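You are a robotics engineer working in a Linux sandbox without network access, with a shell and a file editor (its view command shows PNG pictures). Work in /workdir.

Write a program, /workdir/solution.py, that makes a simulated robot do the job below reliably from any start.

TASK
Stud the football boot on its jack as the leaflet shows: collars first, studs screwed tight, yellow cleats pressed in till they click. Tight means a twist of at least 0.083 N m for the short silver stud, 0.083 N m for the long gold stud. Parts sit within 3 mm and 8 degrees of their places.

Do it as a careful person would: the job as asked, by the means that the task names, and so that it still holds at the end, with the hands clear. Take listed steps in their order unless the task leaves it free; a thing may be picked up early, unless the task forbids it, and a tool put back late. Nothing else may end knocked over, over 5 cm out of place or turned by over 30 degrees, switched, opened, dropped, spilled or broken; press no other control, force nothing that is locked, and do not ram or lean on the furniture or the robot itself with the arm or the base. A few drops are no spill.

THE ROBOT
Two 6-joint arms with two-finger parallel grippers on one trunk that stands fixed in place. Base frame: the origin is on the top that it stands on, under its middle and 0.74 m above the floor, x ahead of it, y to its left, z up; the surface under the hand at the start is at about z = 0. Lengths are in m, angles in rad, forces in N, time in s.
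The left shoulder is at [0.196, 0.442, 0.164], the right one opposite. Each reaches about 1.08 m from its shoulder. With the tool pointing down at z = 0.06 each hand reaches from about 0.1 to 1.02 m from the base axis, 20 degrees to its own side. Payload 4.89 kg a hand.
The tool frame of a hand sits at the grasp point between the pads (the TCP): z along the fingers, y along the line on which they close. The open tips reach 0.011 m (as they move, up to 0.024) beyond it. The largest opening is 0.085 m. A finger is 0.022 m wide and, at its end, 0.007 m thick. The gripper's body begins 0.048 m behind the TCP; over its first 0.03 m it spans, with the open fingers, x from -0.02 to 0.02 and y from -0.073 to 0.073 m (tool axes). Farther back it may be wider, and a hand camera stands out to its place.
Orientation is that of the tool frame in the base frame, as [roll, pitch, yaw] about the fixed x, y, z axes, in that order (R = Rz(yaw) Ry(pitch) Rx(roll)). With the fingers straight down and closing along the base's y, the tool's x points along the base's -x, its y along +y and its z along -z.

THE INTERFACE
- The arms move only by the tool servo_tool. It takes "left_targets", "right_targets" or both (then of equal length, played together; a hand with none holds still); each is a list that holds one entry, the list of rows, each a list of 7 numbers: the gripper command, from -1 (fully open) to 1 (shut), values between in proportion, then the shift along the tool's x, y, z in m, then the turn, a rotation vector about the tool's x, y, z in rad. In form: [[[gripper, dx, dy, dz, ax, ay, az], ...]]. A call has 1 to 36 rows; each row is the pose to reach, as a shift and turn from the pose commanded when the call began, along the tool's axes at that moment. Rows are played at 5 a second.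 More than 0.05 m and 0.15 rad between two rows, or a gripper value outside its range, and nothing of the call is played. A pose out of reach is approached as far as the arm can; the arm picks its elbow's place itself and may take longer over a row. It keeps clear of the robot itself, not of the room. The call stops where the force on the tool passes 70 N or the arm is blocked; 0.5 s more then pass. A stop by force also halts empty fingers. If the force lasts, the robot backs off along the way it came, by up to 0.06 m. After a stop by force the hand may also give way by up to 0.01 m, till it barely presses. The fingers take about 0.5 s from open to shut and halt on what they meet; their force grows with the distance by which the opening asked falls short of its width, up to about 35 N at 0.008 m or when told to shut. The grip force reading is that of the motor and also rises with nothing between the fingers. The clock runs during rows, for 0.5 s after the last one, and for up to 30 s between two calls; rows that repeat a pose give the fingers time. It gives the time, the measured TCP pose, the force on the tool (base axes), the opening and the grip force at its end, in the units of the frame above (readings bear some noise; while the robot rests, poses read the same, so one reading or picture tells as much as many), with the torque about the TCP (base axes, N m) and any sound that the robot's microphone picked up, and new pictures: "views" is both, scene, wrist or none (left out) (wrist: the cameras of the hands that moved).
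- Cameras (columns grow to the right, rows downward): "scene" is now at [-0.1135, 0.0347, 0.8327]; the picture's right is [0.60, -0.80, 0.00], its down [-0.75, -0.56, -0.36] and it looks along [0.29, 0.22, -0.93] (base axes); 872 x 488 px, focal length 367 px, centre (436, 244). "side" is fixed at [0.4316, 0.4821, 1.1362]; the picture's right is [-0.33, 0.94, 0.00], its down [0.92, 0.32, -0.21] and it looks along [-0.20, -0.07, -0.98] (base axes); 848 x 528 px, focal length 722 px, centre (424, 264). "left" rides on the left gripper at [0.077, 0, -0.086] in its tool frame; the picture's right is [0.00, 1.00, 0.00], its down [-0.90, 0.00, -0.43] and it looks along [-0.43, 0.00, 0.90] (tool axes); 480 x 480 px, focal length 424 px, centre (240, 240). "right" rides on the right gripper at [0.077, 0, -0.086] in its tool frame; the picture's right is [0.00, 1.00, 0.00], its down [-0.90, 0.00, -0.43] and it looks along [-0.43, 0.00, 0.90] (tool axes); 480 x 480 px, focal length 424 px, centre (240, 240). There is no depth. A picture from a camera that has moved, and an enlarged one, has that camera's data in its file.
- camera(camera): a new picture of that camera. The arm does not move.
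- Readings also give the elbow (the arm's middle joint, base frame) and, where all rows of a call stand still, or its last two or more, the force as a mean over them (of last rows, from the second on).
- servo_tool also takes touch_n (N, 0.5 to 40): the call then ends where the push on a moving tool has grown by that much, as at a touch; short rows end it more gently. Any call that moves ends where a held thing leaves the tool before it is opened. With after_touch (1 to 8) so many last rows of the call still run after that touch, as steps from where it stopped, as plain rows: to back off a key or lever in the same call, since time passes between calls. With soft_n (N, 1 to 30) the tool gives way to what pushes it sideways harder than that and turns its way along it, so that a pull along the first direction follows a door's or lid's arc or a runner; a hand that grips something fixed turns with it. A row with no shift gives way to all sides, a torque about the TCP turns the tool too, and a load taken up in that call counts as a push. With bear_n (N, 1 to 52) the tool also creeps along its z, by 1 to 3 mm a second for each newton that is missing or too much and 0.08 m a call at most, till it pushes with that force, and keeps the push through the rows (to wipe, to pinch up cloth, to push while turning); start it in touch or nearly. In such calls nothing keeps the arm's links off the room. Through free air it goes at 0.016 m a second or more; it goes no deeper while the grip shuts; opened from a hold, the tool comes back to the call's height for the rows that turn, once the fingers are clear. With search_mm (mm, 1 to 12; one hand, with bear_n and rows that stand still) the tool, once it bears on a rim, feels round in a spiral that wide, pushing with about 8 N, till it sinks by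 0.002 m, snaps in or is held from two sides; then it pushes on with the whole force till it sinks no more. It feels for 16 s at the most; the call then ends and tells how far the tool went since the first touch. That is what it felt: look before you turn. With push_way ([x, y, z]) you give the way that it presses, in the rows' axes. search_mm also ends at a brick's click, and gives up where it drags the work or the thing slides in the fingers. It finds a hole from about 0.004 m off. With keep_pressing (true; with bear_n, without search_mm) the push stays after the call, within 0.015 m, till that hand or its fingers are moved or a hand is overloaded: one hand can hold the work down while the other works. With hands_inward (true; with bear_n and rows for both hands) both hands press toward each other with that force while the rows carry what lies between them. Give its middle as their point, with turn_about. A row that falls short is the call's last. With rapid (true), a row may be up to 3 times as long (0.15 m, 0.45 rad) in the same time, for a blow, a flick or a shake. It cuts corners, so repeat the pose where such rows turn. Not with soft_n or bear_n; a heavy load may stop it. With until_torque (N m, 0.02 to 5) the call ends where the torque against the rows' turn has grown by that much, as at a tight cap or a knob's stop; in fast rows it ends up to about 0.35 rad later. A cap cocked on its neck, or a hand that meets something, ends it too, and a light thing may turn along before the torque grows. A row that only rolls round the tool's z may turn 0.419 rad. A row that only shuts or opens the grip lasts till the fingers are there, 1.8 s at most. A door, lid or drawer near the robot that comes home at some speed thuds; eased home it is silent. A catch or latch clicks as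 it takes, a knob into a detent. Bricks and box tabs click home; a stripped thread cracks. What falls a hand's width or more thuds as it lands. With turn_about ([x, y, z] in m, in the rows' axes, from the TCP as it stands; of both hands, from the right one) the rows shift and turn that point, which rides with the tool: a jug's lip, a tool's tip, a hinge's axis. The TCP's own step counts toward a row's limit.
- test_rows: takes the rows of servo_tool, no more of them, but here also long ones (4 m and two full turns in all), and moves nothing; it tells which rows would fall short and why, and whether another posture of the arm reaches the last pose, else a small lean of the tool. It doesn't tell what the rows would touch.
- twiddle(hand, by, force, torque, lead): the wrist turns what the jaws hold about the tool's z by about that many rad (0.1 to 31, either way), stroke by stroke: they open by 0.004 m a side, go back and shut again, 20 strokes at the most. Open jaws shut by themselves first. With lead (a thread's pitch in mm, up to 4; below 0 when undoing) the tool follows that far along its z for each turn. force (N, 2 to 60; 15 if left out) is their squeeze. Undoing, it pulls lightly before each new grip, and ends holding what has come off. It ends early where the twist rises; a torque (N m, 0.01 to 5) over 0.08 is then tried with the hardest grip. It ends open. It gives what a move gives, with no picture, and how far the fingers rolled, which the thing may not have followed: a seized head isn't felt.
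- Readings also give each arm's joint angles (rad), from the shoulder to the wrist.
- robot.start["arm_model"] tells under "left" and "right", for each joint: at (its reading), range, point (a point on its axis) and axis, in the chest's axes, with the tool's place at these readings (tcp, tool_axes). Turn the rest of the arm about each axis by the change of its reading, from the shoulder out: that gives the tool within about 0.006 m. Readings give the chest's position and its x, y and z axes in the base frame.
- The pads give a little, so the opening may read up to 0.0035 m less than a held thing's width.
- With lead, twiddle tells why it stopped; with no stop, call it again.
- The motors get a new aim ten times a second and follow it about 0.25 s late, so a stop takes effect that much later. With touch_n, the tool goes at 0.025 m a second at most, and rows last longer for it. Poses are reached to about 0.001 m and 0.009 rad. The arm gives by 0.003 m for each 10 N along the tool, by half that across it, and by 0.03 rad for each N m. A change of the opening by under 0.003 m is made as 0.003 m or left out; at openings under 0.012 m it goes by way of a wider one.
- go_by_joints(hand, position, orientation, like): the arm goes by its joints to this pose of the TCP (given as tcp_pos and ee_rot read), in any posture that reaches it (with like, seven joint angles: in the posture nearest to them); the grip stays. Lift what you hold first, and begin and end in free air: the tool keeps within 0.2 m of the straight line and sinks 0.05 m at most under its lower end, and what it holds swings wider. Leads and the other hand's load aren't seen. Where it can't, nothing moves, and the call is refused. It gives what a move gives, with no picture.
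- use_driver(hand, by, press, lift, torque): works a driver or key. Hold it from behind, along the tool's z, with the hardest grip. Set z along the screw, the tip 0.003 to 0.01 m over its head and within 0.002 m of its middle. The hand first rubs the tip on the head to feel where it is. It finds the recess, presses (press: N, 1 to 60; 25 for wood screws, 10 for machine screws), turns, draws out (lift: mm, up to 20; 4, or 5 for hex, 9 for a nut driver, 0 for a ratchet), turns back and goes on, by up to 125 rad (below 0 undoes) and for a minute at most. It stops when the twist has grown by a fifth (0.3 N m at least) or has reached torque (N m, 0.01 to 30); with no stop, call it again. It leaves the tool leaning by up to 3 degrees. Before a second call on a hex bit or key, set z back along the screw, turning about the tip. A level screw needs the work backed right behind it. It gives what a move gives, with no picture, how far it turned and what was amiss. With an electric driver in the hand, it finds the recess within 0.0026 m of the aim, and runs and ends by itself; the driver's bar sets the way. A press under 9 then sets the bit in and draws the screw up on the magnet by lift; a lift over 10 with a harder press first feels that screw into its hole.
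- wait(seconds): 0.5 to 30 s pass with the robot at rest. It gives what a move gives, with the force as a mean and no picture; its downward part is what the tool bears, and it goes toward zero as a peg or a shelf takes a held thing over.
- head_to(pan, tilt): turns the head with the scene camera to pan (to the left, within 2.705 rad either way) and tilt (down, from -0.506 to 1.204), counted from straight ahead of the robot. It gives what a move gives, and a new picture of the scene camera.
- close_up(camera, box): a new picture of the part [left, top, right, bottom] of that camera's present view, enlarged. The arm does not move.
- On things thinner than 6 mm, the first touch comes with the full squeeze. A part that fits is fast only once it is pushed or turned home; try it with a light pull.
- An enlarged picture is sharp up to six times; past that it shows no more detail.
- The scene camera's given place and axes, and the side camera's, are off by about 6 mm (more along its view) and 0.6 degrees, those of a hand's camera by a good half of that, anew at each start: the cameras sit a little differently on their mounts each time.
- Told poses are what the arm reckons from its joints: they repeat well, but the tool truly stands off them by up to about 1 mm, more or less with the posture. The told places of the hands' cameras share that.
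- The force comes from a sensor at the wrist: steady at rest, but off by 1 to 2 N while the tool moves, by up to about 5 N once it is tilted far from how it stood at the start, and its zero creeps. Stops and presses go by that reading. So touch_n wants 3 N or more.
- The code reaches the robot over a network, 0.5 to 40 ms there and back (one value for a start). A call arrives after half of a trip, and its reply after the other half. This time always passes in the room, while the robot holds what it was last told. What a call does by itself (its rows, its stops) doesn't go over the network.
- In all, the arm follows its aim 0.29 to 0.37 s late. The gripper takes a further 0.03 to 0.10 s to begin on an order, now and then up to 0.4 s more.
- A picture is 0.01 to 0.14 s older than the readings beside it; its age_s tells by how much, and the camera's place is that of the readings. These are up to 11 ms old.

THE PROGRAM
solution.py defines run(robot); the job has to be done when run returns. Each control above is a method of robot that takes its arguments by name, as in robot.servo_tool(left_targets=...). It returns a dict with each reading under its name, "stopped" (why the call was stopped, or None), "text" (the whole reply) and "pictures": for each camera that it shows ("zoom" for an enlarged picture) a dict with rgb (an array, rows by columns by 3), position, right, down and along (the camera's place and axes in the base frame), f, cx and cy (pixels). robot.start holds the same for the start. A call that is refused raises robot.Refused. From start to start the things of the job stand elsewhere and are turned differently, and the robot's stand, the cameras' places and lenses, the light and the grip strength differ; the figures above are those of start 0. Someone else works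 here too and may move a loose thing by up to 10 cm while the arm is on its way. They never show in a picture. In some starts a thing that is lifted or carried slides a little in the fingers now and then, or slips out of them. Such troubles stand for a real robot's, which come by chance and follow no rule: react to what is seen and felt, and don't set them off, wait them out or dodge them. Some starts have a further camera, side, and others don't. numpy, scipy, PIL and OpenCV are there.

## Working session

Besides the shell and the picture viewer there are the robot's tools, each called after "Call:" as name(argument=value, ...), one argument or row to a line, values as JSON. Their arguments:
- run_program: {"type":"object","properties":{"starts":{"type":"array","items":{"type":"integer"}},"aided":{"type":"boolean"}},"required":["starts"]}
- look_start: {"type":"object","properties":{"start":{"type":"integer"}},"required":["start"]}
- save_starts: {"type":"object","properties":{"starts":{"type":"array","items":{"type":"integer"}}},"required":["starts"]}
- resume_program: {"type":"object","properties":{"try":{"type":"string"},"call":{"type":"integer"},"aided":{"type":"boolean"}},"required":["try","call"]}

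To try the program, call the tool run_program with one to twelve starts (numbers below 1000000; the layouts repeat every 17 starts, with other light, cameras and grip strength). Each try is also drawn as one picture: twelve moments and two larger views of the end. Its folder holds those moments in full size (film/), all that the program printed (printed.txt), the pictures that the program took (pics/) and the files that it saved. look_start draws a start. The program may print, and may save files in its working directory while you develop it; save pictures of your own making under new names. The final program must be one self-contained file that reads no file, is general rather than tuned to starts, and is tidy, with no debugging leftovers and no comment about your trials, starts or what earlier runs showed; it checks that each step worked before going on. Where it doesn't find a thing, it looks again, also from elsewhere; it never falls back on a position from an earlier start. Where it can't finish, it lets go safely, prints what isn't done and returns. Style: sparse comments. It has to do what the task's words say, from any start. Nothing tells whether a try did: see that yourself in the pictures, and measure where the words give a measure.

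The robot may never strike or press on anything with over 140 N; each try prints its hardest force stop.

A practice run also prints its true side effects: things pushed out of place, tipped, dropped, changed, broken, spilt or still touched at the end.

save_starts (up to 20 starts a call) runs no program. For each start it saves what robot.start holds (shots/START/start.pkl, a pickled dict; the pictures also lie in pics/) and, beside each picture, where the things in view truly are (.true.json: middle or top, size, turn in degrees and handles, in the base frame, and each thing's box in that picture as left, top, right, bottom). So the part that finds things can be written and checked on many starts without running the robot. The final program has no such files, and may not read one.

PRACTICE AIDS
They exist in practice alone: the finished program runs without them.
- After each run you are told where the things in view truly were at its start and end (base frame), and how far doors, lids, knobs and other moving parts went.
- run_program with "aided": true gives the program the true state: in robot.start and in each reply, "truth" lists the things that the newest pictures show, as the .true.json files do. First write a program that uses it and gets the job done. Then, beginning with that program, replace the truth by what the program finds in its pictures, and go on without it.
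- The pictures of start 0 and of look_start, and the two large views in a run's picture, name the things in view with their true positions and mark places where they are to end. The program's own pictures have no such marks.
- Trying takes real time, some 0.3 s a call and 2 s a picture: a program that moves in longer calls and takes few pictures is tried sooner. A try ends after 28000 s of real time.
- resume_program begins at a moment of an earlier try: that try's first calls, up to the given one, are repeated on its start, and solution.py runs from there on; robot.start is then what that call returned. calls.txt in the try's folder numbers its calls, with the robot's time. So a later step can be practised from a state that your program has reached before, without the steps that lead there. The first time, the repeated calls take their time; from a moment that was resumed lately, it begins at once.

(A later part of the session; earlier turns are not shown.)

```bash
cd /workdir && cat lib/k_carry.py lib/m_job.py
```

```text
# ---------------------------------------------------------------- carrying

class Carrier(Worker):
    def goals(self, seats, part):
        return [Goal(T, T[2, 3], seat) for seat in seats if part.kind in seat.kinds and self.bench.vacant(seat, part)
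                for T in seat.poses()]

    def best_goal(self, hand, grasp, width, goals, blocks):
        tools = np.array([goal.T @ grasp for goal in goals])
        tools[:, 2, 3] += release_pose(goals[0], grasp, width + PLAY)[1]
        costs = way_costs(hand.name, tools, width + PLAY, blocks) + self.effort(hand, tools, 0.5)
        costs += [goal.cost for goal in goals]
        return costs.min(), goals[costs.argmin()]

    def plan(self, part, goals, limit=np.inf, tilts=TILTS, jaws=None, margin=MARGIN, **pads):
        """The easiest way to take a part such that it can be put at one of the goals; None if there is none."""
        floor, options, plans = self.bench.floor(part), [], []
        blocks = {hand: self.blocks(hand, part) for hand in self.hands}
        for T, jaw in itertools.product(part.twins(), part.kind.jaws if jaws is None else jaws) if goals else ():
            found = holds(Part(part.kind, T), floor, jaw, goals[0], tilts, **pads)
            width, tools = np.ptp(part.kind.shape.corners @ jaw), np.array([T @ grasp for _, grasp in found])
            for hand in self.hands if found else ():
                costs = way_costs(hand.name, tools, width + PLAY, blocks[hand], margin)
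                if costs.min() < np.inf:
                    costs += view_costs(tools, part.middle(), blocks[hand]) + self.effort(hand, tools)
                    options += [Plan(cost + own, hand, T, grasp, width) for cost, (own, grasp) in zip(costs, found)]
        for plan in sorted(options, key=lambda plan: plan.cost)[:80]:
            if plan.cost >= limit or plans and (len(plans) > 3 or plan.cost > plans[0].cost):
                break
            cost = plan.cost + self.best_goal(plan.hand, plan.grasp, plan.width, goals, blocks[plan.hand])[0]
            plans += [plan._replace(cost=cost)] * int(cost < limit)
        return min(plans, key=lambda plan: plan.cost, default=None)

    def places(self, part, R, onward):
        """Free places to lay a part in this attitude, from which it is easily taken on to one of the onward goals."""
        kind = part.kind
        laid = [(kind.laid(turn(yaw * DEG * Z) @ R, point), point[2])
                for point in self.bench.free_points(part) for yaw in range(0, 360, 30)]
        poses, costs = np.array([T for T, _ in laid]), np.full(len(laid), np.inf)
        for hand in self.hands if laid and onward else ():
            blocks, level = self.blocks(hand, part), abs(kind.jaws @ R[2])
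            for jaw in kind.jaws[level < level.min() + 0.01][::5 if kind is COLLAR and R[2, 2] > 0.99 else 1]:
                width = np.ptp(kind.shape.corners @ jaw)
                found = holds(Part(kind, poses[0]), laid[0][1], jaw, onward[0], TILTS)
                for own, grasp in sorted(found, key=lambda hold: hold[0])[:3]:
                    own += self.best_goal(hand, grasp, width, onward, blocks)[0]
                    if own < np.inf:
                        costs = np.minimum(costs, own + way_costs(hand.name, poses @ grasp, width + PLAY, blocks))
        return [Goal(*laid[i], None, costs[i] - costs.min()) for i in costs.argsort()[:40] if costs[i] < np.inf]

    def forget(self, part):
        """Has a part looked for anew."""
        self.bench.parts.remove(part)
        self.lost.append(part.middle())

    def recheck(self, hand, part, view=None):
        """Measures a part anew in a close picture, unless it is hidden there."""
        def offset(found):
            return found.beside(part) if found.shows(view) else np.inf

        view, kind, seat = view or hand.zoom(part.middle(), 0.03), part.kind, part.seat
        view.screens += self.bench.screens(part)
        if not len(part.outline(view)):
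            return
        spins = (0,) if kind is COLLAR else range(-30, 30, 10) if seat and kind in STUDS else (0, -8, 8)
        poses = [pose(part.T[:3, 3], turn(spin * DEG * Z) @ part.T[:3, :3]) for spin in spins]
        seen = sight(kind, poses, view, 0.005, seat)
        if (stand := self.bench.stand_under(part)) and offset(seen) > 2.5 * MM:
            rise = kind.depth if seat else -kind.depth
            other = sight(kind, [shifted(T, rise * Z) for T in poses], view, 0.005, None if seat else stand)
            if offset(other) < offset(seen) - 1.5 * MM and other.T[2, 2] > 0.985:
                note('height', offset(seen) / MM, offset(other) / MM)
                part.T, part.seat = other.T, other.seat
                raise Trouble(f'a {kind.name} stands {"on the rim of" if seat else "down in"} its hole')
        if abs(part.T[2, 2]) > 0.8 and not seat and (kind is COLLAR or offset(seen) > 1.5 * MM):
            poses += [kind.laid(R, self.bench.below(part.middle())) for R in kind.rests if abs(R[2, 2]) > 0.99]
            seen = sight(kind, poses, view, 0.005)
        shown = seen.shows(view)
        if not seat:
            self.bench.settle(seen, view)
        elif seat.below:
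            points = view.on_level(view.project(seen.T[:3, 3]), seat.T[2, 3] + np.arange(7)[:, None] * MM)
            seen.T[:3, 3] = min(points, key=lambda point: norm(point[:2] - seat.T[:2, 3]))
        note('recheck', part.kind.name[:7], np.round(np.multiply(getattr(seen, 'stat', 0), 100)), (seen.T - part.T)[:3, 3] / MM, gap(seen.T, part.T)[1] / DEG)
        if not shown or seat and (seen.beside(part) > (4 if stand else 2.5) * MM or seen.T[2, 2] < 0.985):
            self.forget(part)
            raise Trouble(f'a {kind.name} is not where it should be')
        part.T = seen.T

    def take(self, part, goals, **ways):
        """Shuts a hand on a part; gives that hand, or None if no grasp suits the goals."""
        plan = self.plan(part, goals, **ways)
        for _ in range(4):
            if plan is None:
                return None
            hand, before = plan.hand, back(plan.T @ plan.grasp, STANDOFF)
            self.trying = (hand.name, plan.T @ plan.grasp)
            self.travel(hand, before, plan.width + PLAY)
            self.recheck(hand, part)
            plan = self.plan(part, goals, **ways)
            if plan and plan.hand is hand:
                distance, angle = gap(before, back(plan.T @ plan.grasp, STANDOFF))
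                if distance + 0.05 * angle < 0.03:
                    break
        else:
            raise Trouble('no steady grasp')
        part.T, tool = plan.T, plan.T @ plan.grasp
        self.trying = (hand.name, tool)
        self.travel(hand, back(tool, STANDOFF), plan.width + PLAY)
        if hand.feel(tool):
            if gap(hand.at(), tool)[0] > 3 * MM:
                raise Trouble('the fingers met something')
            hand.go(shifted(hand.aim, MM * Z))
        hand.clasp(plan.width)
        note('pick', hand.name, 'cost', plan.cost, 'tilt', np.arcsin(tool[2, 0]) / DEG, 'w', plan.width / MM, hand.width() / MM, hand.read('ft_force'))
        if hand.empty() or goals[0].seat and abs(hand.width() - plan.width) > 4.5 * MM:
            self.forget(part)
            raise Trouble(f'the fingers missed a {part.kind.name}')
        hand.part, hand.source = part, Goal(part.T, self.bench.floor(part), part.seat)
        hand.hold = inverse(hand.at()) @ part.T
        hand.hold[1, 3] = inverse(plan.grasp)[1, 3]
        part.seat = self.trying = None
        return hand

    def slides(self, part):
        """Ways to draw a part toward the open with the shut fingertips on it, as (cost, hand, tool pose, shift)."""
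        corners, others = apply(part.T, part.kind.shape.corners), self.bench.blocks(part)
        top, balls = corners[corners[:, 2] > corners[:, 2].max() - MM].mean(0), gripper_balls(0)
        balls[PAD_BALLS:, 3] += MARGIN
        tools = np.array([pose(top + R @ (np.sign(R[2].round(2)) * (11 * MM, 7 * MM, tip_of(0))), R)
                          for yaw, tilt, roll in itertools.product(range(0, 360, 15), range(0, 76, 15), range(4))
                          for R in [down(yaw * DEG, tilt * DEG) @ turn(roll * 90 * DEG * Z)]])
        shifts = [shift for length in (0.03, 0.06) for shift in ring(length, 0, 24)
                  for path in [corners + 2 * MM * Z + np.linspace(0, 1, 12)[:, None, None] * shift]
                  if min(block.distance(path).min() for block in others) > -0.5 * MM]
        funnel = np.array([(0, 0, 0.035, 0.03), (0, 0, 0.08, 0.06), (0, 0, 0.13, 0.08)])
        cramped = [-min((block.distance(top + shift + funnel[:, :3]) - funnel[:, 3]).min() for block in others)
                   for shift in shifts]
        for hand in self.hands:
            def costs(poses, shift, *outs):
                least, crowding = zip(*[arm_room(hand.name, [back(shifted(T, shift), out) for T in poses], balls,
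                                                 self.blocks(hand, part)) for out in outs])
                return np.where(np.min(least, 0) > 0.7 * MM, np.mean(crowding, 0), np.inf)

            first = costs(tools, 0, 0) + costs(tools, 3 * MM * Z, 0, 0.02, STANDOFF) + self.effort(hand, tools)
            best = [i for i in first.argsort()[:60] if first[i] < np.inf]
            for shift, own in zip(shifts, cramped) if best else ():
                total = first[best] + costs(tools[best], shift / 2, 0) + costs(tools[best], shift, 0, STANDOFF)
                if total.min() < np.inf:
                    yield total.min() + 150 * max(own, -0.01), hand, tools[best][total.argmin()], shift

    def slide(self, part, hand, tool, shift):
        self.travel(hand, back(shifted(tool, 3 * MM * Z), STANDOFF), 0)
        if hand.feel(shifted(tool, 3 * MM * Z)):
            raise Trouble('the fingers met something')
        hand.push(hand.bear(hand.aim) + 5, tool[2, 3] - 5 * MM)
        note('slide', hand.name, tool[:3, 2] * 10, (hand.at() - tool)[:3, 3] / MM, hand.read('mean force'), shift / MM)
        hand.play(line(hand.aim, shifted(hand.aim, shift), 4 * MM), touch_n=20)
        note('slid', (hand.at() - tool)[:3, 3] / MM, hand.read('ft_force'))
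        part.T = shifted(part.T, (hand.aim - tool)[:3, 3] * [1, 1, 0])
        hand.go(shifted(hand.aim, 6 * MM * Z))
        hand.go(back(hand.aim, STANDOFF), 0.015)

    def check_hold(self, hand, view):
        """Measures how the part sits in the fingers, but for its distance from the camera."""
        part, tool = hand.part, hand.at()
        held, shape, fits = tool @ hand.hold, part.kind.shape, []
        middle = apply(held, part.kind.middle)
        near, ray = view.around(middle, 0.028, 0.2 * MM), unit(middle - view.eye)
        across = unit(np.cross(tool[:3, 1], ray))
        axes = np.c_[across, np.cross(ray, across), ray]
        for spin, slide in itertools.product((0, -15, 15, 30) if part.kind in STUDS else (0,), (0, -2, 2, -4, 4)):
            T = shifted(held, slide * MM * across) @ pose(R=turn(spin * DEG * Z))
            T = refine([(shape, near)], T, [MM, 0.5 * MM, 0, 0.03, 0.08, 0.03], axes, (8, 5, 3, 2))
            fits.append((match(shape, T, near) - np.dot(gap(T @ pose(R=turn(-spin * DEG * Z)), held), (10, 0.1)), T))
        part.T = max(fits, key=lambda fit: fit[0])[1]
        hold = inverse(tool) @ part.T
        note('hold', match(shape, part.T, near), (hold - hand.hold)[:3, 3] / MM, turn_of(hold[:3, :3] @ hand.hold[:3, :3].T) / DEG, hand.width() / MM)
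        hand.hold = hold

    def find_seat(self, hand, seat, view):
        """How far a seat is from where it was taken to be, across the line of sight."""
        view.screens.append(hand.part.block())
        place = seat.below or seat
        quality, T = locate(seat.mark, [place.T], view, 0.003, [2 * MM, 2 * MM, 0, 0, 0, 0])
        shift, ray = T[:3, 3] - place.T[:3, 3], unit(T[:3, 3] - view.eye)
        note('seat', quality, (shift - shift @ ray * ray) / MM)
        if seat.below:
            self.recheck(hand, self.bench.on(seat.below), view)
        return (shift - shift @ ray * ray) * (quality > 0.6)

    def aim(self, hand, goals):
        """Brings the held part near the best goal; gives that, the tool's pose for it and how far this is raised."""
        part, opening = hand.part, hand.width() + PLAY
        for _ in range(3):
            cost, goal = self.best_goal(hand, inverse(hand.hold), hand.width(), goals, self.blocks(hand))
            if cost == np.inf:
                break
            first, lift = release_pose(goal, inverse(hand.hold), opening)
            self.trying = (hand.name, first)
            self.travel(hand, back(shifted(first, RISE * Z), STANDOFF))
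            if goal.seat is None:
                return goal, first, lift
            view = hand.zoom([goal.T[:3, 3], apply(hand.aim @ hand.hold, part.kind.middle)], 0.025)
            self.check_hold(hand, view)
            shift = self.find_seat(hand, goal.seat, view)
            spins = [shifted(goal.T, shift) @ pose(R=turn(spin * DEG * Z)) for spin in range(-40, 41, 2)
                     if spin == 0 or part.kind is not CLEAT]
            goal = goal._replace(T=min(spins, key=lambda T: gap(T, part.T)[1]), floor=goal.floor + shift[2])
            tool, lift = release_pose(goal, inverse(hand.hold), opening)
            hand.pause()
            if gap(tool, first)[1] < 0.1:
                return goal, tool, lift
        raise Trouble('no room to put the part')

    def lower(self, hand, tool, depth):
        """Lowers a part this deep into its seat; where it bears on the rim, tries again a little aside."""
        for T in probes(tool):
            above = shifted(T, (depth + 2.5 * MM) * Z)
            hand.go(above, 0.02)
            idle = hand.bear(above)
            push = hand.bear(shifted(T, max(depth - 3.5 * MM, -0.5 * MM) * Z)) - idle
            note('probe', (T - tool)[:3, 3] / MM, push, (hand.at() - hand.aim)[:3, 3] / MM)
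            if push < 4:
                return T
            hand.go(above)
        raise Trouble('a part does not go into its seat')

    def release(self, hand, goal):
        part = hand.part
        part.T, part.seat, hand.part = goal.T, goal.seat, None
        hand.grip(hand.width() + PLAY)
        hand.go(back(hand.aim, STANDOFF), 0.015)
        return part

    def put(self, hand, goals):
        """Puts the held part at one of the goals, and looks that it is there."""
        goal, tool, lift = self.aim(hand, goals)
        if goal.seat:
            hand.bear(shifted(self.lower(hand, tool, hand.part.kind.depth - lift), -0.5 * MM * Z))
        else:
            hand.go(shifted(tool, RISE * Z), 0.015)
            hand.feel(tool)
        note('put', 'lift', lift / MM, (hand.at() - tool)[:3, 3] / MM, hand.read('ft_force'), 'tilt', np.arcsin(tool[2, 0]) / DEG, goal.T[:3, 3] / MM)
        part = self.release(hand, goal)
        if goal.seat:
            self.recheck(hand, part)
        else:
            self.forget(part)
        self.trying = None
        return part


# ----------------------------------------------------------------- the job

AWKWARD, PATIENCE = 8, 40


class Job(Fitter):
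    def look_round(self, point):
        """Looks for a part where it was last, and then round there."""
        spot = self.bench.below(point) + 6 * MM * Z
        if self.bench.missing():
            self.inspect(spot)
        if self.bench.missing():
            self.hunt([self.wide(self.overlook(spot, 0.36))], 5)

    def search(self):
        """Looks over the bench again from other places, and then into what these didn't show."""
        bench, (x, y) = self.bench, self.chance.uniform(-0.05, 0.03, 2)
        ys = [T[1, 3] for T in (bench.holder, bench.tray)]
        views = self.sweep(np.linspace(max(ys) + 0.07, min(ys) - 0.1, 4) + y, (0.22 + x, 0.39 + x), 0)
        self.hunt(views, 16)
        hidden = bench.below(ground(*BENCH, 0.02, 0.02).reshape(-1, 3).astype(float)) + 6 * MM * Z
        hidden = hidden[(np.min([block.distance(hidden) for block in bench.screens()], 0) > 4 * MM)
                        & (norm(hidden - bench.boot[:3, 3], axis=1) < 0.4)]
        for _ in range(8):
            for view in views:
                hidden = hidden[~view.sees(hidden, 10, bench.screens())]
            if not (len(hidden) and bench.missing()):
                break
            with suppress(Trouble):
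                views = [self.wide(self.overlook(self.chance.choice(hidden), 0.3))]
                self.hunt(views, 3)
        self.vain_searches += bool(bench.missing())
        note('searched', len(bench.missing()))

    def move_on(self, parts, seats):
        """Takes the handiest of some loose parts to a seat, or else lays one such that this can be done next."""
        limit = AWKWARD + 1.5 * max(self.relays - 1, 0)
        plans = [(self.plan(part, self.goals(seats, part), limit), part) for part in parts if not part.stages()]
        plans = [(plan.cost, part) for plan, part in plans if plan]
        part = min(plans, key=lambda plan: plan[0])[1] if plans else parts[0]
        goals = self.goals(seats, part)
        note('---', part.kind.name, part.middle() / MM, 'direct' if plans else 'relay', len(part.stages()))
        for R in part.stages():
            goals = self.places(part, R, goals)
        hand = self.take(part, goals, limit=limit + 1)
        for goals, ways in () if hand else self.detours(part, goals):
            if hand := self.take(part, goals, **ways):
                break
        if not hand:
            self.stuck.append(part.middle())
            for block in self.bench.others:
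                block.trim(apply(part.T, part.kind.shape.corners))
            if ways := list(self.slides(part)):
                self.slide(part, *min(ways, key=lambda way: way[0])[1:])
            self.forget(part)
            raise Trouble(f'a {part.kind.name} is out of reach')
        hand.lift()
        self.relays = 0 if self.put(hand, goals).seat else self.relays + 1

    def detours(self, part, goals):
        """Other goals for a part that can't be taken straight to these, each with a way to take it."""
        places = self.places(part, part.T[:3, :3], goals)
        if self.relays and not places:
            yield self.anywhere(part, np.eye(3)), {}
        places = places or self.anywhere(part, part.T[:3, :3])
        for ways in any_ways(part):
            yield places, ways

    def anywhere(self, part, R, cost=0):
        return [Goal(part.kind.laid(turn(yaw * DEG * Z) @ R, point), point[2], None, cost)
                for point in self.bench.free_points(part) for yaw in range(0, 360, 45)]

    def set_down(self, hand):
        """Puts the held part back where it came from, or else on a free place."""
        goals = [hand.source] * (hand.source.seat not in self.bench.seats)
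        goals += self.anywhere(hand.part, hand.source.T[:3, :3], 3)
        if not goals or self.best_goal(hand, inverse(hand.hold), hand.width(), goals, self.blocks(hand))[0] == np.inf:
            goals = self.anywhere(hand.part, down() @ hand.hold[:3, :3])
        self.put(hand, goals)

    def step(self):
        """Does the next thing; tells whether there was any."""
        bench = self.bench
        if bench is None:
            self.hunt(self.survey(), 40)
            return True
        loose = [part for part in bench.parts
                 if part.seat is None and sum(norm(point - part.middle()) < 0.01 for point in self.stuck) < 3]
        at_hand = {part.kind for part in bench.parts if part.seat and not part.seat.fast} - {COLLAR}
        unfinished = [seat for seat in bench.seats
                      if seat.kinds[0] in at_hand and not seat.fast and (not seat.below or bench.on(seat.below))]
        if holding := [hand for hand in self.hands if hand.part]:
            self.set_down(holding[0])
        elif self.lost:
            self.look_round(self.lost.pop())
        elif bench.missing() and self.vain_searches < (1 if loose else 4 if unfinished else 7):
            self.search()
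        elif lying := [part for part in loose if part.kind is not COLLAR]:
            self.move_on(lying, bench.stands)
        elif loose:
            self.move_on(loose, bench.seats)
        elif unfinished:
            self.fit([seat for seat in unfinished if seat.kinds == unfinished[0].kinds])
        else:
            return False
        return True

    def recover(self):
        """After a trouble: notes what was tried and what was lost, and frees the empty hands."""
        self.troubles += 1
        if self.trying:
            self.shunned.append(self.trying)
            self.lost.insert(0, self.trying[1][:3, 3])  # a part that is missing may lie in the way there
        self.trying = None
        for hand in self.hands:
            if hand.part and hand.empty():
                hand.part.T = hand.at() @ hand.hold
                self.forget(hand.part)
                hand.part = None
            with suppress(Trouble):
                if not (hand.part or hand.empty()) and hand.opening < hand.width() - 2 * MM:
                    hand.grip(hand.width() + PLAY)
                retreat = back(hand.aim, STANDOFF)
                here, behind = arm_room(hand.name, [hand.aim, retreat], hand.balls(), self.blocks(hand))[0]
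                if here < 0.015 and behind > max(here, 0) and not hand.part:
                    hand.go(retreat, 0.015)

    def clear_away(self):
        """Lets go of what is held, and takes the hands out of the way."""
        for _, hand in itertools.product(range(3), sorted(self.hands, key=lambda hand: hand.part is None)):
            try:
                if hand.part:
                    self.set_down(hand)
                self.park(hand)
            except FAULTS:
                self.recover()

    def undone(self):
        if self.bench is None:
            return ['everything: the holder, the tray or the boot was not found']
        left = [seat.kinds[0] for seat in self.bench.seats
                if not (self.bench.on(seat) if seat.kinds == (COLLAR,) else seat.fast)]
        return [f'{left.count(kind)} of {kind.count} {kind.name}s' for kind in KINDS if kind in left]

    def work(self):
        for _ in range(200):
            save(self)  # DEV
            try:
                if self.troubles >= PATIENCE or not self.step():
                    break
            except FAULTS as fault:
                print('Held up:', fault)
                note('TROUBLE', str(fault)[:90]); isinstance(fault, Trouble) or traceback.print_exc()
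                self.recover()
        self.clear_away()
        undone = self.undone()
        print('Not done: ' + ', '.join(undone) if undone else 'The boot is studded.')


def run(robot):
    Job(robot).work()
```

```bash
cd /workdir && cat lib/b_view.py lib/l_fit.py lib/x_dev.py lib/x_t5.py
```

```text
# ---------------------------------------------------------------- pictures

class View:
    """A picture, the pose of its camera (x right, y down, z along) and the blocks that hide things from it."""

    def __init__(self, rgb, T, f, centre, screens=()):
        self.rgb, self.T, self.f, self.centre, self.screens = rgb, T, f, np.array(centre, float), list(screens)
        self.eye = T[:3, 3]
        self._slopes = None

    def depth(self, points):
        return (points - self.eye) @ self.T[:3, 2]

    def project(self, points):
        local = (points - self.eye) @ self.T[:3, :3]
        return self.centre + self.f * local[..., :2] / np.maximum(local[..., 2:], MM)

    def ray(self, uv):
        flat = (np.asarray(uv, float) - self.centre) / self.f
        return flat @ self.T[:3, :2].T + self.T[:3, 2]

    def on_level(self, uv, z):
        ray = self.ray(uv)
        return self.eye + ray * (z - self.eye[2]) / ray[..., 2:]

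    def sees(self, points, border=2, screens=()):
        uv = self.project(points)
        seen = ((uv >= border) & (uv < np.array(self.rgb.shape[1::-1]) - 1 - border)).all(-1)
        points = points + 2 * MM * unit(self.eye - points)
        for block in (*self.screens, *screens):
            if seen.any():
                seen[seen] = ~block.hides(points[seen], self.eye)
        return seen

    def colours(self, points):
        return sample(self.rgb, self.project(points)).astype(float)

    def around(self, point, radius, pixel):
        """The part of the picture round a point, rescaled to so many metres a pixel there."""
        f = self.depth(point) / pixel
        k, half = f / self.f, int(radius / pixel)
        shift = half - k * self.project(point)
        rgb = cv2.GaussianBlur(self.rgb, (0, 0), 0.4 / k) if k < 0.9 else self.rgb
        rgb = cv2.warpAffine(rgb, np.c_[k * np.eye(2), shift], (2 * half, 2 * half),
                             flags=cv2.INTER_CUBIC, borderMode=cv2.BORDER_REPLICATE)
        return View(rgb, self.T, f, k * self.centre + shift, self.screens)

    def slopes(self):
        if self._slopes is None:
            self._slopes = gradients(self.rgb)
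        return self._slopes


def tones(rgb, blur=1.0):
    """Log brightness, redness and yellowness."""
    mix = np.float32([[0.3, 0.5, 0.2], [0.7, -0.7, 0], [0.3, 0.3, -0.6]])
    return np.log(cv2.GaussianBlur(rgb.astype(np.float32), (0, 0), blur) + 20) @ mix.T


def gradients(rgb):
    image = tones(rgb)
    return [cv2.Sobel(image, -1, *d, scale=1 / 8) for d in ((1, 0), (0, 1))]


def sample(image, uv):
    uv = np.asarray(uv, np.float32)
    grid = uv.reshape(-1, uv.shape[-2] if uv.ndim > 2 else 1, 2)
    values = cv2.remap(image, grid, None, cv2.INTER_LINEAR, borderMode=cv2.BORDER_REPLICATE)
    return values.reshape(uv.shape[:-1] + image.shape[2:])


def edge_strength(across, along, signed):
    """0 to 1: how clearly the gradients show an edge that runs the expected way."""
    a, b = (across ** 2).sum(-1), (along ** 2).sum(-1)
    size = np.sqrt(a) * (a / (a + 3 * b + 1e-9))
    if signed:
        size = size * (across[..., 0] > 0)
    return size / (size + 0.015)


# ------------------------------------------------------------------ shapes

def ring(radius, z, n=24):
    a = np.arange(n) * 2 * np.pi / n
    return np.c_[radius * np.cos(a), radius * np.sin(a), np.full(n, z)]


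def oblong(length, width, z):
    return np.array([(i * length / 2, j * width / 2, z) for i, j in ((1, 1), (-1, 1), (-1, -1), (1, -1))])


def dots(a, b, step):
    n = max(1, round(norm(b - a) / step))
    return [np.r_[a + (b - a) * (i + 0.5) / n, unit(b - a)] for i in range(n)]


class Outline:
    """Lines (corners in mm) seen from above; a signed one is darker on its left."""

    def __init__(self, lines, step=0.7, signed=True, closed=True):
        rows = np.array([d for line in lines for a, b in zip(line, [*line[1:], *line[:closed]])
                         for d in dots(np.array(a, float), np.array(b, float), step)])
        self.points, self.tangents, self.signed = rows[:, :3] * MM, rows[:, 3:], signed

    def edges(self, eye):
        return self.points, self.tangents


class Solid:
    """A union of convex pieces (corners in mm), with further rims drawn on its faces."""
    signed = False

    def __init__(self, pieces, rims=(), step=0.7):
        hulls = [ConvexHull(np.vstack(piece)) for piece in pieces]
        self.planes = [np.unique(h.equations.round(5), axis=0) * [1, 1, 1, MM] for h in hulls]
        self.corners = np.vstack([h.points[h.vertices] for h in hulls]) * MM
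        rows = []
        for hull in hulls:
            for i, j in zip(np.repeat(range(hull.nsimplex), 3), hull.neighbors.ravel()):
                n, m = hull.equations[[i, j], :3]
                if i < j and n @ m < 0.9999:
                    a, b = hull.points[np.intersect1d(*hull.simplices[[i, j]])]
                    rows += [np.r_[d, n, m, n @ m < 0.92] for d in dots(a, b, step)]
        for rim, n in rims:
            rows += [np.r_[d, n, n, 1] for a, b in zip(rim, np.roll(rim, 1, 0)) for d in dots(a, b, step)]
        rows = np.array(rows)
        self.points, self.tangents = rows[:, :3] * MM, rows[:, 3:6]
        self.normals, self.sharp = rows[:, 6:12].reshape(-1, 2, 3), rows[:, 12] > 0

    def hides(self, points, eye):
        hidden = np.zeros(len(points), bool)
        for planes in self.planes:
            start = points @ planes[:, :3].T + planes[:, 3] + 0.05 * MM
            rate = (eye - points) @ planes[:, :3].T + 1e-12
            t = -start / rate
            hidden |= np.where(rate < 0, t, 0).max(1).clip(0) < np.where(rate > 0, t, 1).min(1)
        return hidden

    def edges(self, eye):
        facing = (np.einsum('nkc,nc->nk', self.normals, eye - self.points) > 0).sum(1)
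        chosen = np.flatnonzero((facing == 1) | (facing == 2) & self.sharp)
        chosen = chosen[~self.hides(self.points[chosen], eye)]
        return self.points[chosen], self.tangents[chosen]


def drawn(shape, T, view):
    """The shape's visible edge points: in space, in the picture, their normals there and weights."""
    points, tangents = shape.edges(apply(inverse(T), view.eye))
    points, tangents = apply(T, points), tangents @ T[:3, :3].T
    uv = view.project(points)
    run = view.project(points + MM * tangents) - uv
    seen = view.sees(points)
    normal = unit(run[seen] + 1e-9) @ np.array([[0, 1], [-1, 0]])
    return points[seen], uv[seen], normal, norm(run[seen], axis=1) * view.depth(points[seen]) / view.f / MM


def profile(view, uv, normal, offsets, signed):
    spots = uv[:, None] + offsets[:, None] * normal[:, None]
    du, dv = (sample(s, spots) for s in view.slopes())
    nu, nv = normal.T[:, :, None, None]
    return edge_strength(du * nu + dv * nv, dv * nu - du * nv, signed)


def match(shape, T, view):
    """0 to 1: how much of the shape's outline the picture shows at this pose."""
    _, uv, normal, weight = drawn(shape, T, view)
    if len(uv) < 8:
        return 0.0
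    return np.average(profile(view, uv, normal, np.array([-0.5, 0.5]), shape.signed).max(1), weights=weight)


def evidence(shape, T, view):
    """Like match, but counts for more the longer the outline that it explains."""
    return (match(shape, T, view) - 0.4) * drawn(shape, T, view)[3].sum()


def refine(sights, T, spread, axes=np.eye(3), reaches=(4, 3, 2, 2)):
    """Moves a pose till the edges of each (shape, view) lie on those in the picture.

    spread: how far the pose may be off, along and about the given axes."""
    spread, moved = np.maximum(spread, 1e-9), np.zeros(6)
    for reach in reaches:
        offsets, rows = np.arange(-reach, reach + 0.1, 0.5), []
        for shape, view in sights:
            points, uv, normal, weight = drawn(shape, T, view)
            if len(uv) < 4:
                continue
            strength = profile(view, uv, normal, offsets, shape.signed)
            k = (strength * (1 - 0.25 * (offsets / reach) ** 2))[:, 1:-1].argmax(1) + 1
            raw = strength / (1 - strength)
            low, peak, high = (raw[np.arange(len(k)), k + d] for d in (-1, 0, 1))
            found = offsets[k] + np.clip(0.25 * (high - low) / np.maximum(2 * peak - low - high, 1e-6), -0.5, 0.5)
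            pull = np.c_[normal, -(normal * (uv - view.centre)).sum(1) / view.f] @ view.T[:3, :3].T @ axes
            pull *= view.f / view.depth(points)[:, None]
            rows.append(np.c_[pull, np.cross((points - T[:3, 3]) @ axes, pull), found,
                              weight * (peak / (1 + peak)) ** 2])
        if not rows:
            break
        rows = np.vstack(rows)
        J, found, step = rows[:, :6] * spread, rows[:, 6], np.zeros(6)
        for _ in range(4):
            weight = rows[:, 7] / (1 + ((found - J @ step) / (0.3 * reach)) ** 2)
            step = np.linalg.solve(J.T * weight @ J + np.eye(6), J.T * weight @ found - moved)
        moved += step
        step = step * spread
        T = pose(T[:3, 3] + axes @ step[:3], turn(axes @ step[3:]) @ T[:3, :3])
    return T


def search(shape, poses, view, reach):
    """Tries each pose at all shifts of up to reach pixels; gives (score, pose, pixel shift), the best first."""
    du, dv = view.slopes()
    ways = 24 if shape.signed else 12
    maps = []
    for a in np.arange(ways) * np.pi / 12:
        c, s = np.float32([np.cos(a), np.sin(a)])
        strength = edge_strength(du * c + dv * s, dv * c - du * s, shape.signed)
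        maps.append(np.pad(cv2.GaussianBlur(strength, (0, 0), 0.8), reach))
    windows = np.lib.stride_tricks.sliding_window_view(np.array(maps), (2 * reach + 1,) * 2, (1, 2))
    results, unscreened = [], View(view.rgb, view.T, view.f, view.centre)
    for T in poses:
        _, uv, normal, weight = drawn(shape, T, unscreened)
        if len(uv) < 8:
            continue
        way = np.rint(np.arctan2(normal[:, 1], normal[:, 0]) * 12 / np.pi).astype(int) % ways
        u, v = np.rint(uv).astype(int).T
        score = np.tensordot(np.float32(weight), windows[way, v, u], 1) - 0.25 * weight.sum()
        best = np.unravel_index(score.argmax(), score.shape)
        results.append((float(score[best]), T, np.array(best[::-1]) - reach))
    return sorted(results, key=lambda r: -r[0])


def slid(T, view, shift):
    """The pose moved on its level so that it shifts by so many pixels in the picture."""
    return pose(view.on_level(view.project(T[:3, 3]) + shift, T[2, 3]), T[:3, :3])


def locate(shape, poses, view, reach, spread):
    """The best fit within reach of any of these poses, as (match, pose)."""
    near = view.around(poses[0][:3, 3], 0.024 + reach, 0.3 * MM)
    starts = []
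    for _, T, shift in search(shape, poses, near, int(reach / (0.3 * MM))):
        if len(starts) < 2 or len(starts) < 4 and all(gap(T, P)[1] > 0.5 for P in starts):
            starts.append(slid(T, near, shift))
    if not starts:
        return 0.0, poses[0]
    fits = [refine([(shape, near)], T, spread, reaches=(3, 2, 6, 4, 3, 2)) for T in starts]
    T = max(fits, key=lambda fit: evidence(shape, fit, near))
    T = refine([(shape, view.around(T[:3, 3], 0.024, 0.15 * MM))], T, np.multiply(spread, 0.5), reaches=(3, 2, 2))
    return match(shape, T, near), T


# --------------------------------------------------------------- fastening

TIGHT = 0.083
FLAT, ACROSS, CORNERS = 60 * DEG, 13 * MM, 15 * MM
THREAD_TURN = 37


class Spanner:
    """A hand that holds a stud by its flats and turns it stroke by stroke."""

    def __init__(self, hand, goal, blocks):
        self.hand, self.seat, self.width = hand, goal.seat, hand.width()
        self.tool = pose(goal.T[:3, 3] + (tip_of(ACROSS) + 2.3 * MM) * Z, upright(hand.aim))
        rolls = np.arange(-360, 361, 5) * DEG
        stuck = rolls[arm_room(hand.name, rolled(self.tool, rolls), gripper_balls(0.02), blocks)[0] < MM]
        self.low, self.high = stuck[stuck < 0].max() + 10 * DEG, stuck[stuck > 0].min() - 10 * DEG
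        if self.high - self.low < FLAT + 0.7:
            raise Trouble('no room to turn a stud')
        self.angle, self.flats, self.planes = 0.0, 0.0, []
        self.mark_plane()

    def stroke(self, angle, **options):
        """Rolls forward and counts how far the stud followed; tells whether a torque stopped it."""
        stopped = self.hand.roll(angle, **options)
        T = self.hand.at()
        self.angle += (turn_of(self.tool[:3, :3].T @ T[:3, :3])[2] - self.angle + 0.3) % (2 * np.pi) - 0.3
        lag = FLAT / 2 - np.arccos(np.clip(self.hand.width() - self.width + ACROSS, ACROSS, CORNERS) / CORNERS)
        self.seat.turned += self.angle - lag - self.flats
        self.flats = self.angle - lag
        self.mark_plane()
        return stopped

    def mark_plane(self):
        """The stud's axis lies in the plane between the shut pads."""
        T = self.hand.at()
        self.planes.append([*T[:2, 1], T[:2, 1] @ (T - self.tool)[:2, 3]])

    def back_round(self):
        """Opens, and goes back to the first flats in reach, centred on the stud."""
        planes = np.vstack([self.planes[-4:], 0.2 * X, 0.2 * Y])
        axis = shifted(self.tool, [*np.linalg.lstsq(planes[:, :2], planes[:, 2], rcond=None)[0], 0])
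        self.flats = self.low + (self.flats - self.low) % FLAT
        self.hand.grip(CORNERS + 4.5 * MM)
        self.hand.roll(self.flats - self.angle)
        self.hand.go(rolled(axis, [self.flats])[0])
        self.angle = self.flats

    def run_down(self):
        """One long stroke; tells whether the twist rose."""
        self.back_round()
        self.hand.clasp(ACROSS)
        self.mark_plane()
        return self.stroke(self.high - self.angle, until_torque=0.06)

    def tighten(self):
        """Turns slowly till the pads ride up the corners; gives the most twist that the stud stood at rest."""
        self.back_round()
        zero, most = self.hand.twist(), 0.0
        self.hand.clasp(ACROSS)
        for _ in range(min(9, int((self.high - self.angle) / 0.1))):
            self.stroke(0.1)
            most = max(most, self.hand.twist() - zero)
            note('  tight', int(most * 1000), self.hand.width() / MM, self.seat.turned)
            if most > 1.6 * TIGHT or self.angle - self.flats > 0.1:
                break
        return most


class Fitter(Carrier):
    def start_stud(self, hand, goals):
        """Sets the held stud in an insert and turns it till the thread has taken; gives its goal."""
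        rolls, grasp = np.arange(-0.3, 2.3, 0.25), inverse(hand.hold)
        tools = [T for goal in goals for T in rolled(shifted(goal.T, 3 * MM * Z) @ grasp, rolls)]
        free = arm_room(hand.name, tools, gripper_balls(0.02), self.blocks(hand, *self.bench.parts))[0]
        free = free.reshape(len(goals), -1).min(1)
        goal, tool, _ = self.aim(hand, [goal._replace(cost=5 * (clear < MM)) for goal, clear in zip(goals, free)])
        tip = -hand.part.kind.depth * Z
        for T in probes(pose(apply(goal.T, tip) - upright(tool) @ apply(hand.hold, tip), upright(tool))):
            hand.go(shifted(T, RISE * Z), 0.02)
            idle = hand.bear(hand.aim)
            for _ in range(2):
                hand.push(idle + 3.5, T[2, 3])
                note('  set', (hand.at() - T)[:3, 3] / MM, hand.read('mean force')[2] - idle)
                hand.roll(0.6)
                hand.bear(hand.aim)
            if hand.tug(idle):
                goal.seat.turned = 1.2
                return goal
        raise Trouble('a stud does not take the thread')

    def screw(self, hand, goal):
        """Screws a stud whose thread has taken down tight."""
        part, hand.part = hand.part, None
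        part.T, part.seat = goal.T, goal.seat
        spanner, twists = Spanner(hand, goal, self.blocks(hand, *self.bench.parts)), []
        for _ in range(40):
            if twists or spanner.run_down():
                twist = spanner.tighten()
                twists += [twist] * int(twist > 0.6 * TIGHT)
            best = sum(sorted(twists)[-3:]) / 3
            if len(twists) > 5 or best > 1.35 * TIGHT or goal.seat.turned > 1.5 * THREAD_TURN:
                break
        note('screwed', np.array(twists) * 1000, goal.seat.turned, spanner.low / DEG, spanner.high / DEG)
        hand.grip(CORNERS + 4.5 * MM)
        hand.go(back(hand.aim, STANDOFF), 0.015)
        if best < TIGHT or goal.seat.turned < 0.85 * THREAD_TURN:
            raise Trouble('a stud does not go down tight')
        goal.seat.fast = True

    def press(self, hand, cleat):
        """Pushes a cleat that stands in its slot home with the shut fingertips."""
        top = pose(apply(cleat.T, (cleat.kind.shape.corners[:, 2].max() + tip_of(0)) * Z), upright(hand.aim))
        hand.grip(0)
        hand.go(shifted(top, 5 * MM * Z), 0.02)
        hand.push(hand.bear(hand.aim) + 50, top[2, 3] - 0.025)
        cleat.seat.fast = hand.clicked()
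        note('pressed', cleat.seat.fast, (hand.at() - top)[:3, 3] / MM, hand.read('mean force'))
        hand.go(back(top, STANDOFF), 0.015)
        if not cleat.seat.fast:
            raise Trouble('a cleat does not click')

    def fit(self, seats):
        """Fastens a stud or a cleat in one of these seats: one that stands there, or else one from the holder."""
        kind = seats[0].kinds[0]
        begun = [part for part in self.bench.parts if part.seat in seats]
        ways = dict(tilts=[0], jaws=kind.jaws[1::2])
        plans = [(self.plan(part, self.goals(seats, part), **ways), part)
                 for part in begun or self.bench.parts if part.kind is kind and part.seat and not part.seat.fast]
        part = min(plans, key=lambda plan: plan[0].cost if plan[0] else np.inf)[1]
        note('=== fit', kind.name, bool(begun))
        goals = self.goals(seats, part)
        hand = self.take(part, goals, **ways)
        if not hand:
            self.forget(part)
            raise Trouble(f'a {kind.name} is out of reach')
        if not (begun and hand.tug()):
            hand.lift()
            if kind is CLEAT:
                self.press(hand, self.put(hand, goals))
            else:
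                self.screw(hand, self.start_stud(hand, goals))
        elif kind is CLEAT:
            self.release(hand, hand.source).seat.fast = True
        else:
            self.screw(hand, hand.source._replace(T=hand.source.seat.T))
        self.trying = None

import pickle, time, os, sys, traceback
np.set_printoptions(precision=4, suppress=True, linewidth=200)
LOG = []; TAG = ['']; LAST_REPLY = [None]; CALLS = [0]; TRACE = []
class Spy:
    def __init__(self, robot): self._r = robot; self.start = robot.start; self.Refused = robot.Refused
    def __getattr__(self, k):
        f = getattr(self._r, k)
        def g(**a):
            CALLS[0] += 1; LAST_REPLY[0] = r = f(**a)
            TRACE.append(dict(n=CALLS[0], name=k, args=a, reply={q: v for q, v in r.items() if q not in ('pictures', 'truth')}, tag=TAG[0])); return r
        return g
_init = Hand.__init__
def init(self, robot, name): _init(self, robot if isinstance(robot, Spy) else Spy(robot), name)
Hand.__init__ = init
_look = Hand.look
def look(self, box=None):
    v = _look(self, box)
    LOG.append(dict(tag=TAG[0], hand=self.name, png=cv2.imencode('.png', v.rgb)[1], T=v.T, f=v.f, centre=v.centre, tool=self.at(), mount=self.mount,
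                    opening=self.width(), box=box, t=self.reading['time'], call=CALLS[0], truth=LAST_REPLY[0].get('truth')))
    return v
Hand.look = look
def dump(**k):
    pickle.dump(dict(log=[{**e, 'view': None, 'screens': []} for e in LOG], trace=TRACE, **k), open('log.pkl', 'wb'))
_play = Hand.play
def play(self, poses, openings=None, **o):
    start = self.aim; n = len(TRACE)
    r = _play(self, poses, openings, **o)
    TRACE[n].update(start=start, poses=poses, result=r, hand=self.name)
    return r
Hand.play = play

def note(*a):
    line = ' '.join(x if isinstance(x, str) else np.array2string(np.round(x, 1), separator=',').replace(' ', '') if isinstance(x, np.ndarray) else '%.2f' % x if isinstance(x, float) else str(x) for x in a)
    with open('notes.txt', 'a') as f: f.write('%d %s\n' % (CALLS[0], line))
class Pk(pickle.Pickler):
    def persistent_id(self, o):
        if isinstance(o, Spy): return 'ROBOT'
        return NAMES.get(id(o))
class Uk(pickle.Unpickler):
    def persistent_load(self, k): return self.robot if k == 'ROBOT' else GLOBALS[k]
INSERT = BORE
GLOBALS = globals()
NAMES = {id(v): k for k, v in list(GLOBALS.items()) if k != "INSERT" if isinstance(v, (Kind, Outline, Solid)) or k == 'MOUNT' or isinstance(v, type) and v.__module__ == Hand.__module__}
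def save(job, label=''):
    keep = [h.reading for h in job.hands]
    for h in job.hands: h.reading = {k: v for k, v in h.reading.items() if k not in ('pictures', 'truth')}
    with open('state_%d.pkl' % CALLS[0], 'wb') as f: Pk(f).dump(job)
    note('STATE', label, 't', float(max(h.reading['time'] for h in job.hands)), 'MB', rss())
def restore(robot, run, call):
    u = Uk(open('/workdir/runs/%s/state_%d.pkl' % (run, call), 'rb')); u.robot = Spy(robot); CALLS[0] = call
    job = u.load(); job.__dict__.setdefault('stuck', []); job.__dict__.setdefault('vain_searches', 0); job.__dict__.setdefault('relays', 0)
    return job
def truth(job, word=''):
    return [(x['centre'], x['yaw'], x['tilt']) for x in LAST_REPLY[0].get('truth', []) if word in x['name']]
import resource
def rss(): return resource.getrusage(resource.RUSAGE_SELF).ru_maxrss // 1024

def run(robot):
    job = Job(robot)
    def stop(self, seats): raise KeyboardInterrupt
    Job.fit = stop
    try:
        job.work()
    except KeyboardInterrupt:
        pass
    except Exception:
        traceback.print_exc()
    print('troubles', job.troubles, 'calls', CALLS[0]); dump()
```

```bash
cd /workdir && cat off.py | head -60; ls runs | tail -30; cat lib/x_survey.py
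```

```text
import sys,pickle,time,mk
open('/workdir/my/cur.py','w').write(mk.lib()+open('/workdir/lib/x_dev.py').read())
sys.path.insert(0,'/workdir/my')
import cur
from cur import *
cur.note=lambda *a:None
class NoRobot:
    start={}; Refused=KeyError
cur.INSERT=cur.BORE
def state(run,call): return restore(NoRobot(),run,call)
def names(job,hand):
    b=job.bench; N={id(TABLE):'table'}
    for n,L in (('trunk',TRUNK),('fix',b.fixtures),('other',b.others),('parked',PARKED[job.other(hand).name])):
        for i,x in enumerate(L): N[id(x)]=f'{n}{i}'
    return N
def why(job,hand,T,opening,part=None):
    N=names(job,hand); tool=gripper_balls(opening); q=joints(hand.name,[T])
    if joint_room(q)[0]<0: return 'joint '+str(q[0].round(1))
    B=arm_balls(hand.name,q,tool)[0]; out=[]
    B=B[:-2]
    for k in job.blocks(hand,part):
        d=k.distance(B[:,:3])-B[:,3]
        if d.min()<.0035: out.append('%s:b%d:%.0f'%(N.get(id(k),'part'),d.argmin(),d.min()/MM))
    own=arm_room(hand.name,[T],tool,[])[0][0]
    return ' '.join(out)+(' own%.0f'%(own/MM) if own<.004 else '')
def pics(run):
    d=pickle.load(open(f'/workdir/runs/{run}/log.pkl','rb'))
    for e in d['log']: e['v']=View(cv2.imdecode(e['png'],1),e['T'],e['f'],e['centre'],finger_blocks(e['tool'],e['opening']))
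    return d
def pic(d,call): return min(d['log'],key=lambda e:abs(e['call']-call))['v']
def idn(job,d,c,spot):
    b=job.bench; view=pic(d,c); view.screens+=b.screens()
    for kind in KINDS:
        seats=[s for s in b.stands+b.seats if kind in s.kinds and kind is not COLLAR and norm(s.T[:3,3]-spot)<.02]
        for seat in (None,*seats):
            poses=[kind.laid(R,b.below(spot)) for R in kind.rests]
            if seat: poses=[shifted(T,3*MM*Z*bool(seat.below)) for T in seat.poses()[:4]]
            part=Part(kind,locate(kind.shape,poses,view,.002 if seat else .011,kind.spread)[1],seat)
            print(c,kind.name[:8],bool(seat),part.shows(view),kind in STUDS and part.like_stud(view),np.round(getattr(part,'stat',0),2),(part.T[:3,3]/MM).round(1),part.T[2,2].round(2),round(evidence(kind.shape,part.T,view.around(spot,.035,.3*MM)),1))
046_start135
046_start136
047_start132
048_start132
049_start132
050_start137
050_start138
050_start139
050_start140
050_start141
050_start142
051_start78
051_start79
051_start80
051_start81
051_start83
052_start143
052_start144
052_start145
052_start146
052_start147
052_start148
053_start149
053_start150
053_start151
053_start152
053_start153
053_start154
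054_start150
054_start151

def run(robot):
    log = []; t0 = time.time()
    L, R = H(robot, 'left', log), H(robot, 'right', log)
    cx, cy = station(robot.start['truth']); holder = np.array([cx+0.03, cy-0.48, 0.016]); boot = np.array([cx+0.04, cy-0.23, 0.118])
    for h in (L, R):
        h.line(pose([*h.cmd[:2, 3], 0.45], h.cmd[:3, :3])); h.swing(PARK[h.name])
    for h, ys, ds in ((R, (-0.40, -0.14), (-0.36, -0.1)), (L, (0.16, 0.36), (0.16, 0.42))):
        for y in ys:
            for dy, dz in ((0, 0), (0.06, 0), (0, 0.06)):
                h.cam((0.26, y+dy, 0.62+dz), down(0, -3*DEG)); h.shot('stereo')
        for x, y in ((0.22, ds[0]), (0.22, ds[1]), (0.45, ds[1]), (0.45, ds[0])):
            if h.cam((x, y, 0.47), down(0, 22*DEG if x < .3 else 8*DEG)):
                h.shot('scan')
                for u, v in ((0, 0), (220, 0), (0, 220), (220, 220)): h.shot('tile', (u, v, u+260, v+260))
        h.cam((0.3, ds[0], 0.47), down(0, 10*DEG))
        h.aim(holder, down(0, 0), 0.40); h.aim(holder, down(0, 0), 0.25); h.shot('holder')
        h.shot('finger', (0, 280, 160, 440)); h.shot('finger', (320, 280, 480, 440))
        h.grip(0); h.shot('finger', (160, 270, 320, 430)); h.grip(0.085)
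        for yaw, tilt, d in ((0, -15, 0.2), (70, 5, 0.2), (-70, 5, 0.2), (0, 15, 0.2)):
            if h.aim(holder, down(yaw*DEG, tilt*DEG), d): h.shot('holder')
        h.aim(holder, down(0, 0), 0.42)
        h.aim(boot, down(0, 0), 0.32); h.shot('boot')
        h.aim(boot + 0.04*X, down(0, 12*DEG), 0.32); h.shot('boot')
        h.line(pose([*h.cmd[:2, 3], 0.45], h.cmd[:3, :3])); h.swing(PARK[h.name])
        print(h.name, h.r['time'], time.time()-t0)
    pickle.dump(dict(log=log, station=(cx, cy), truth=robot.start['truth']), open('log.pkl', 'wb'))
```

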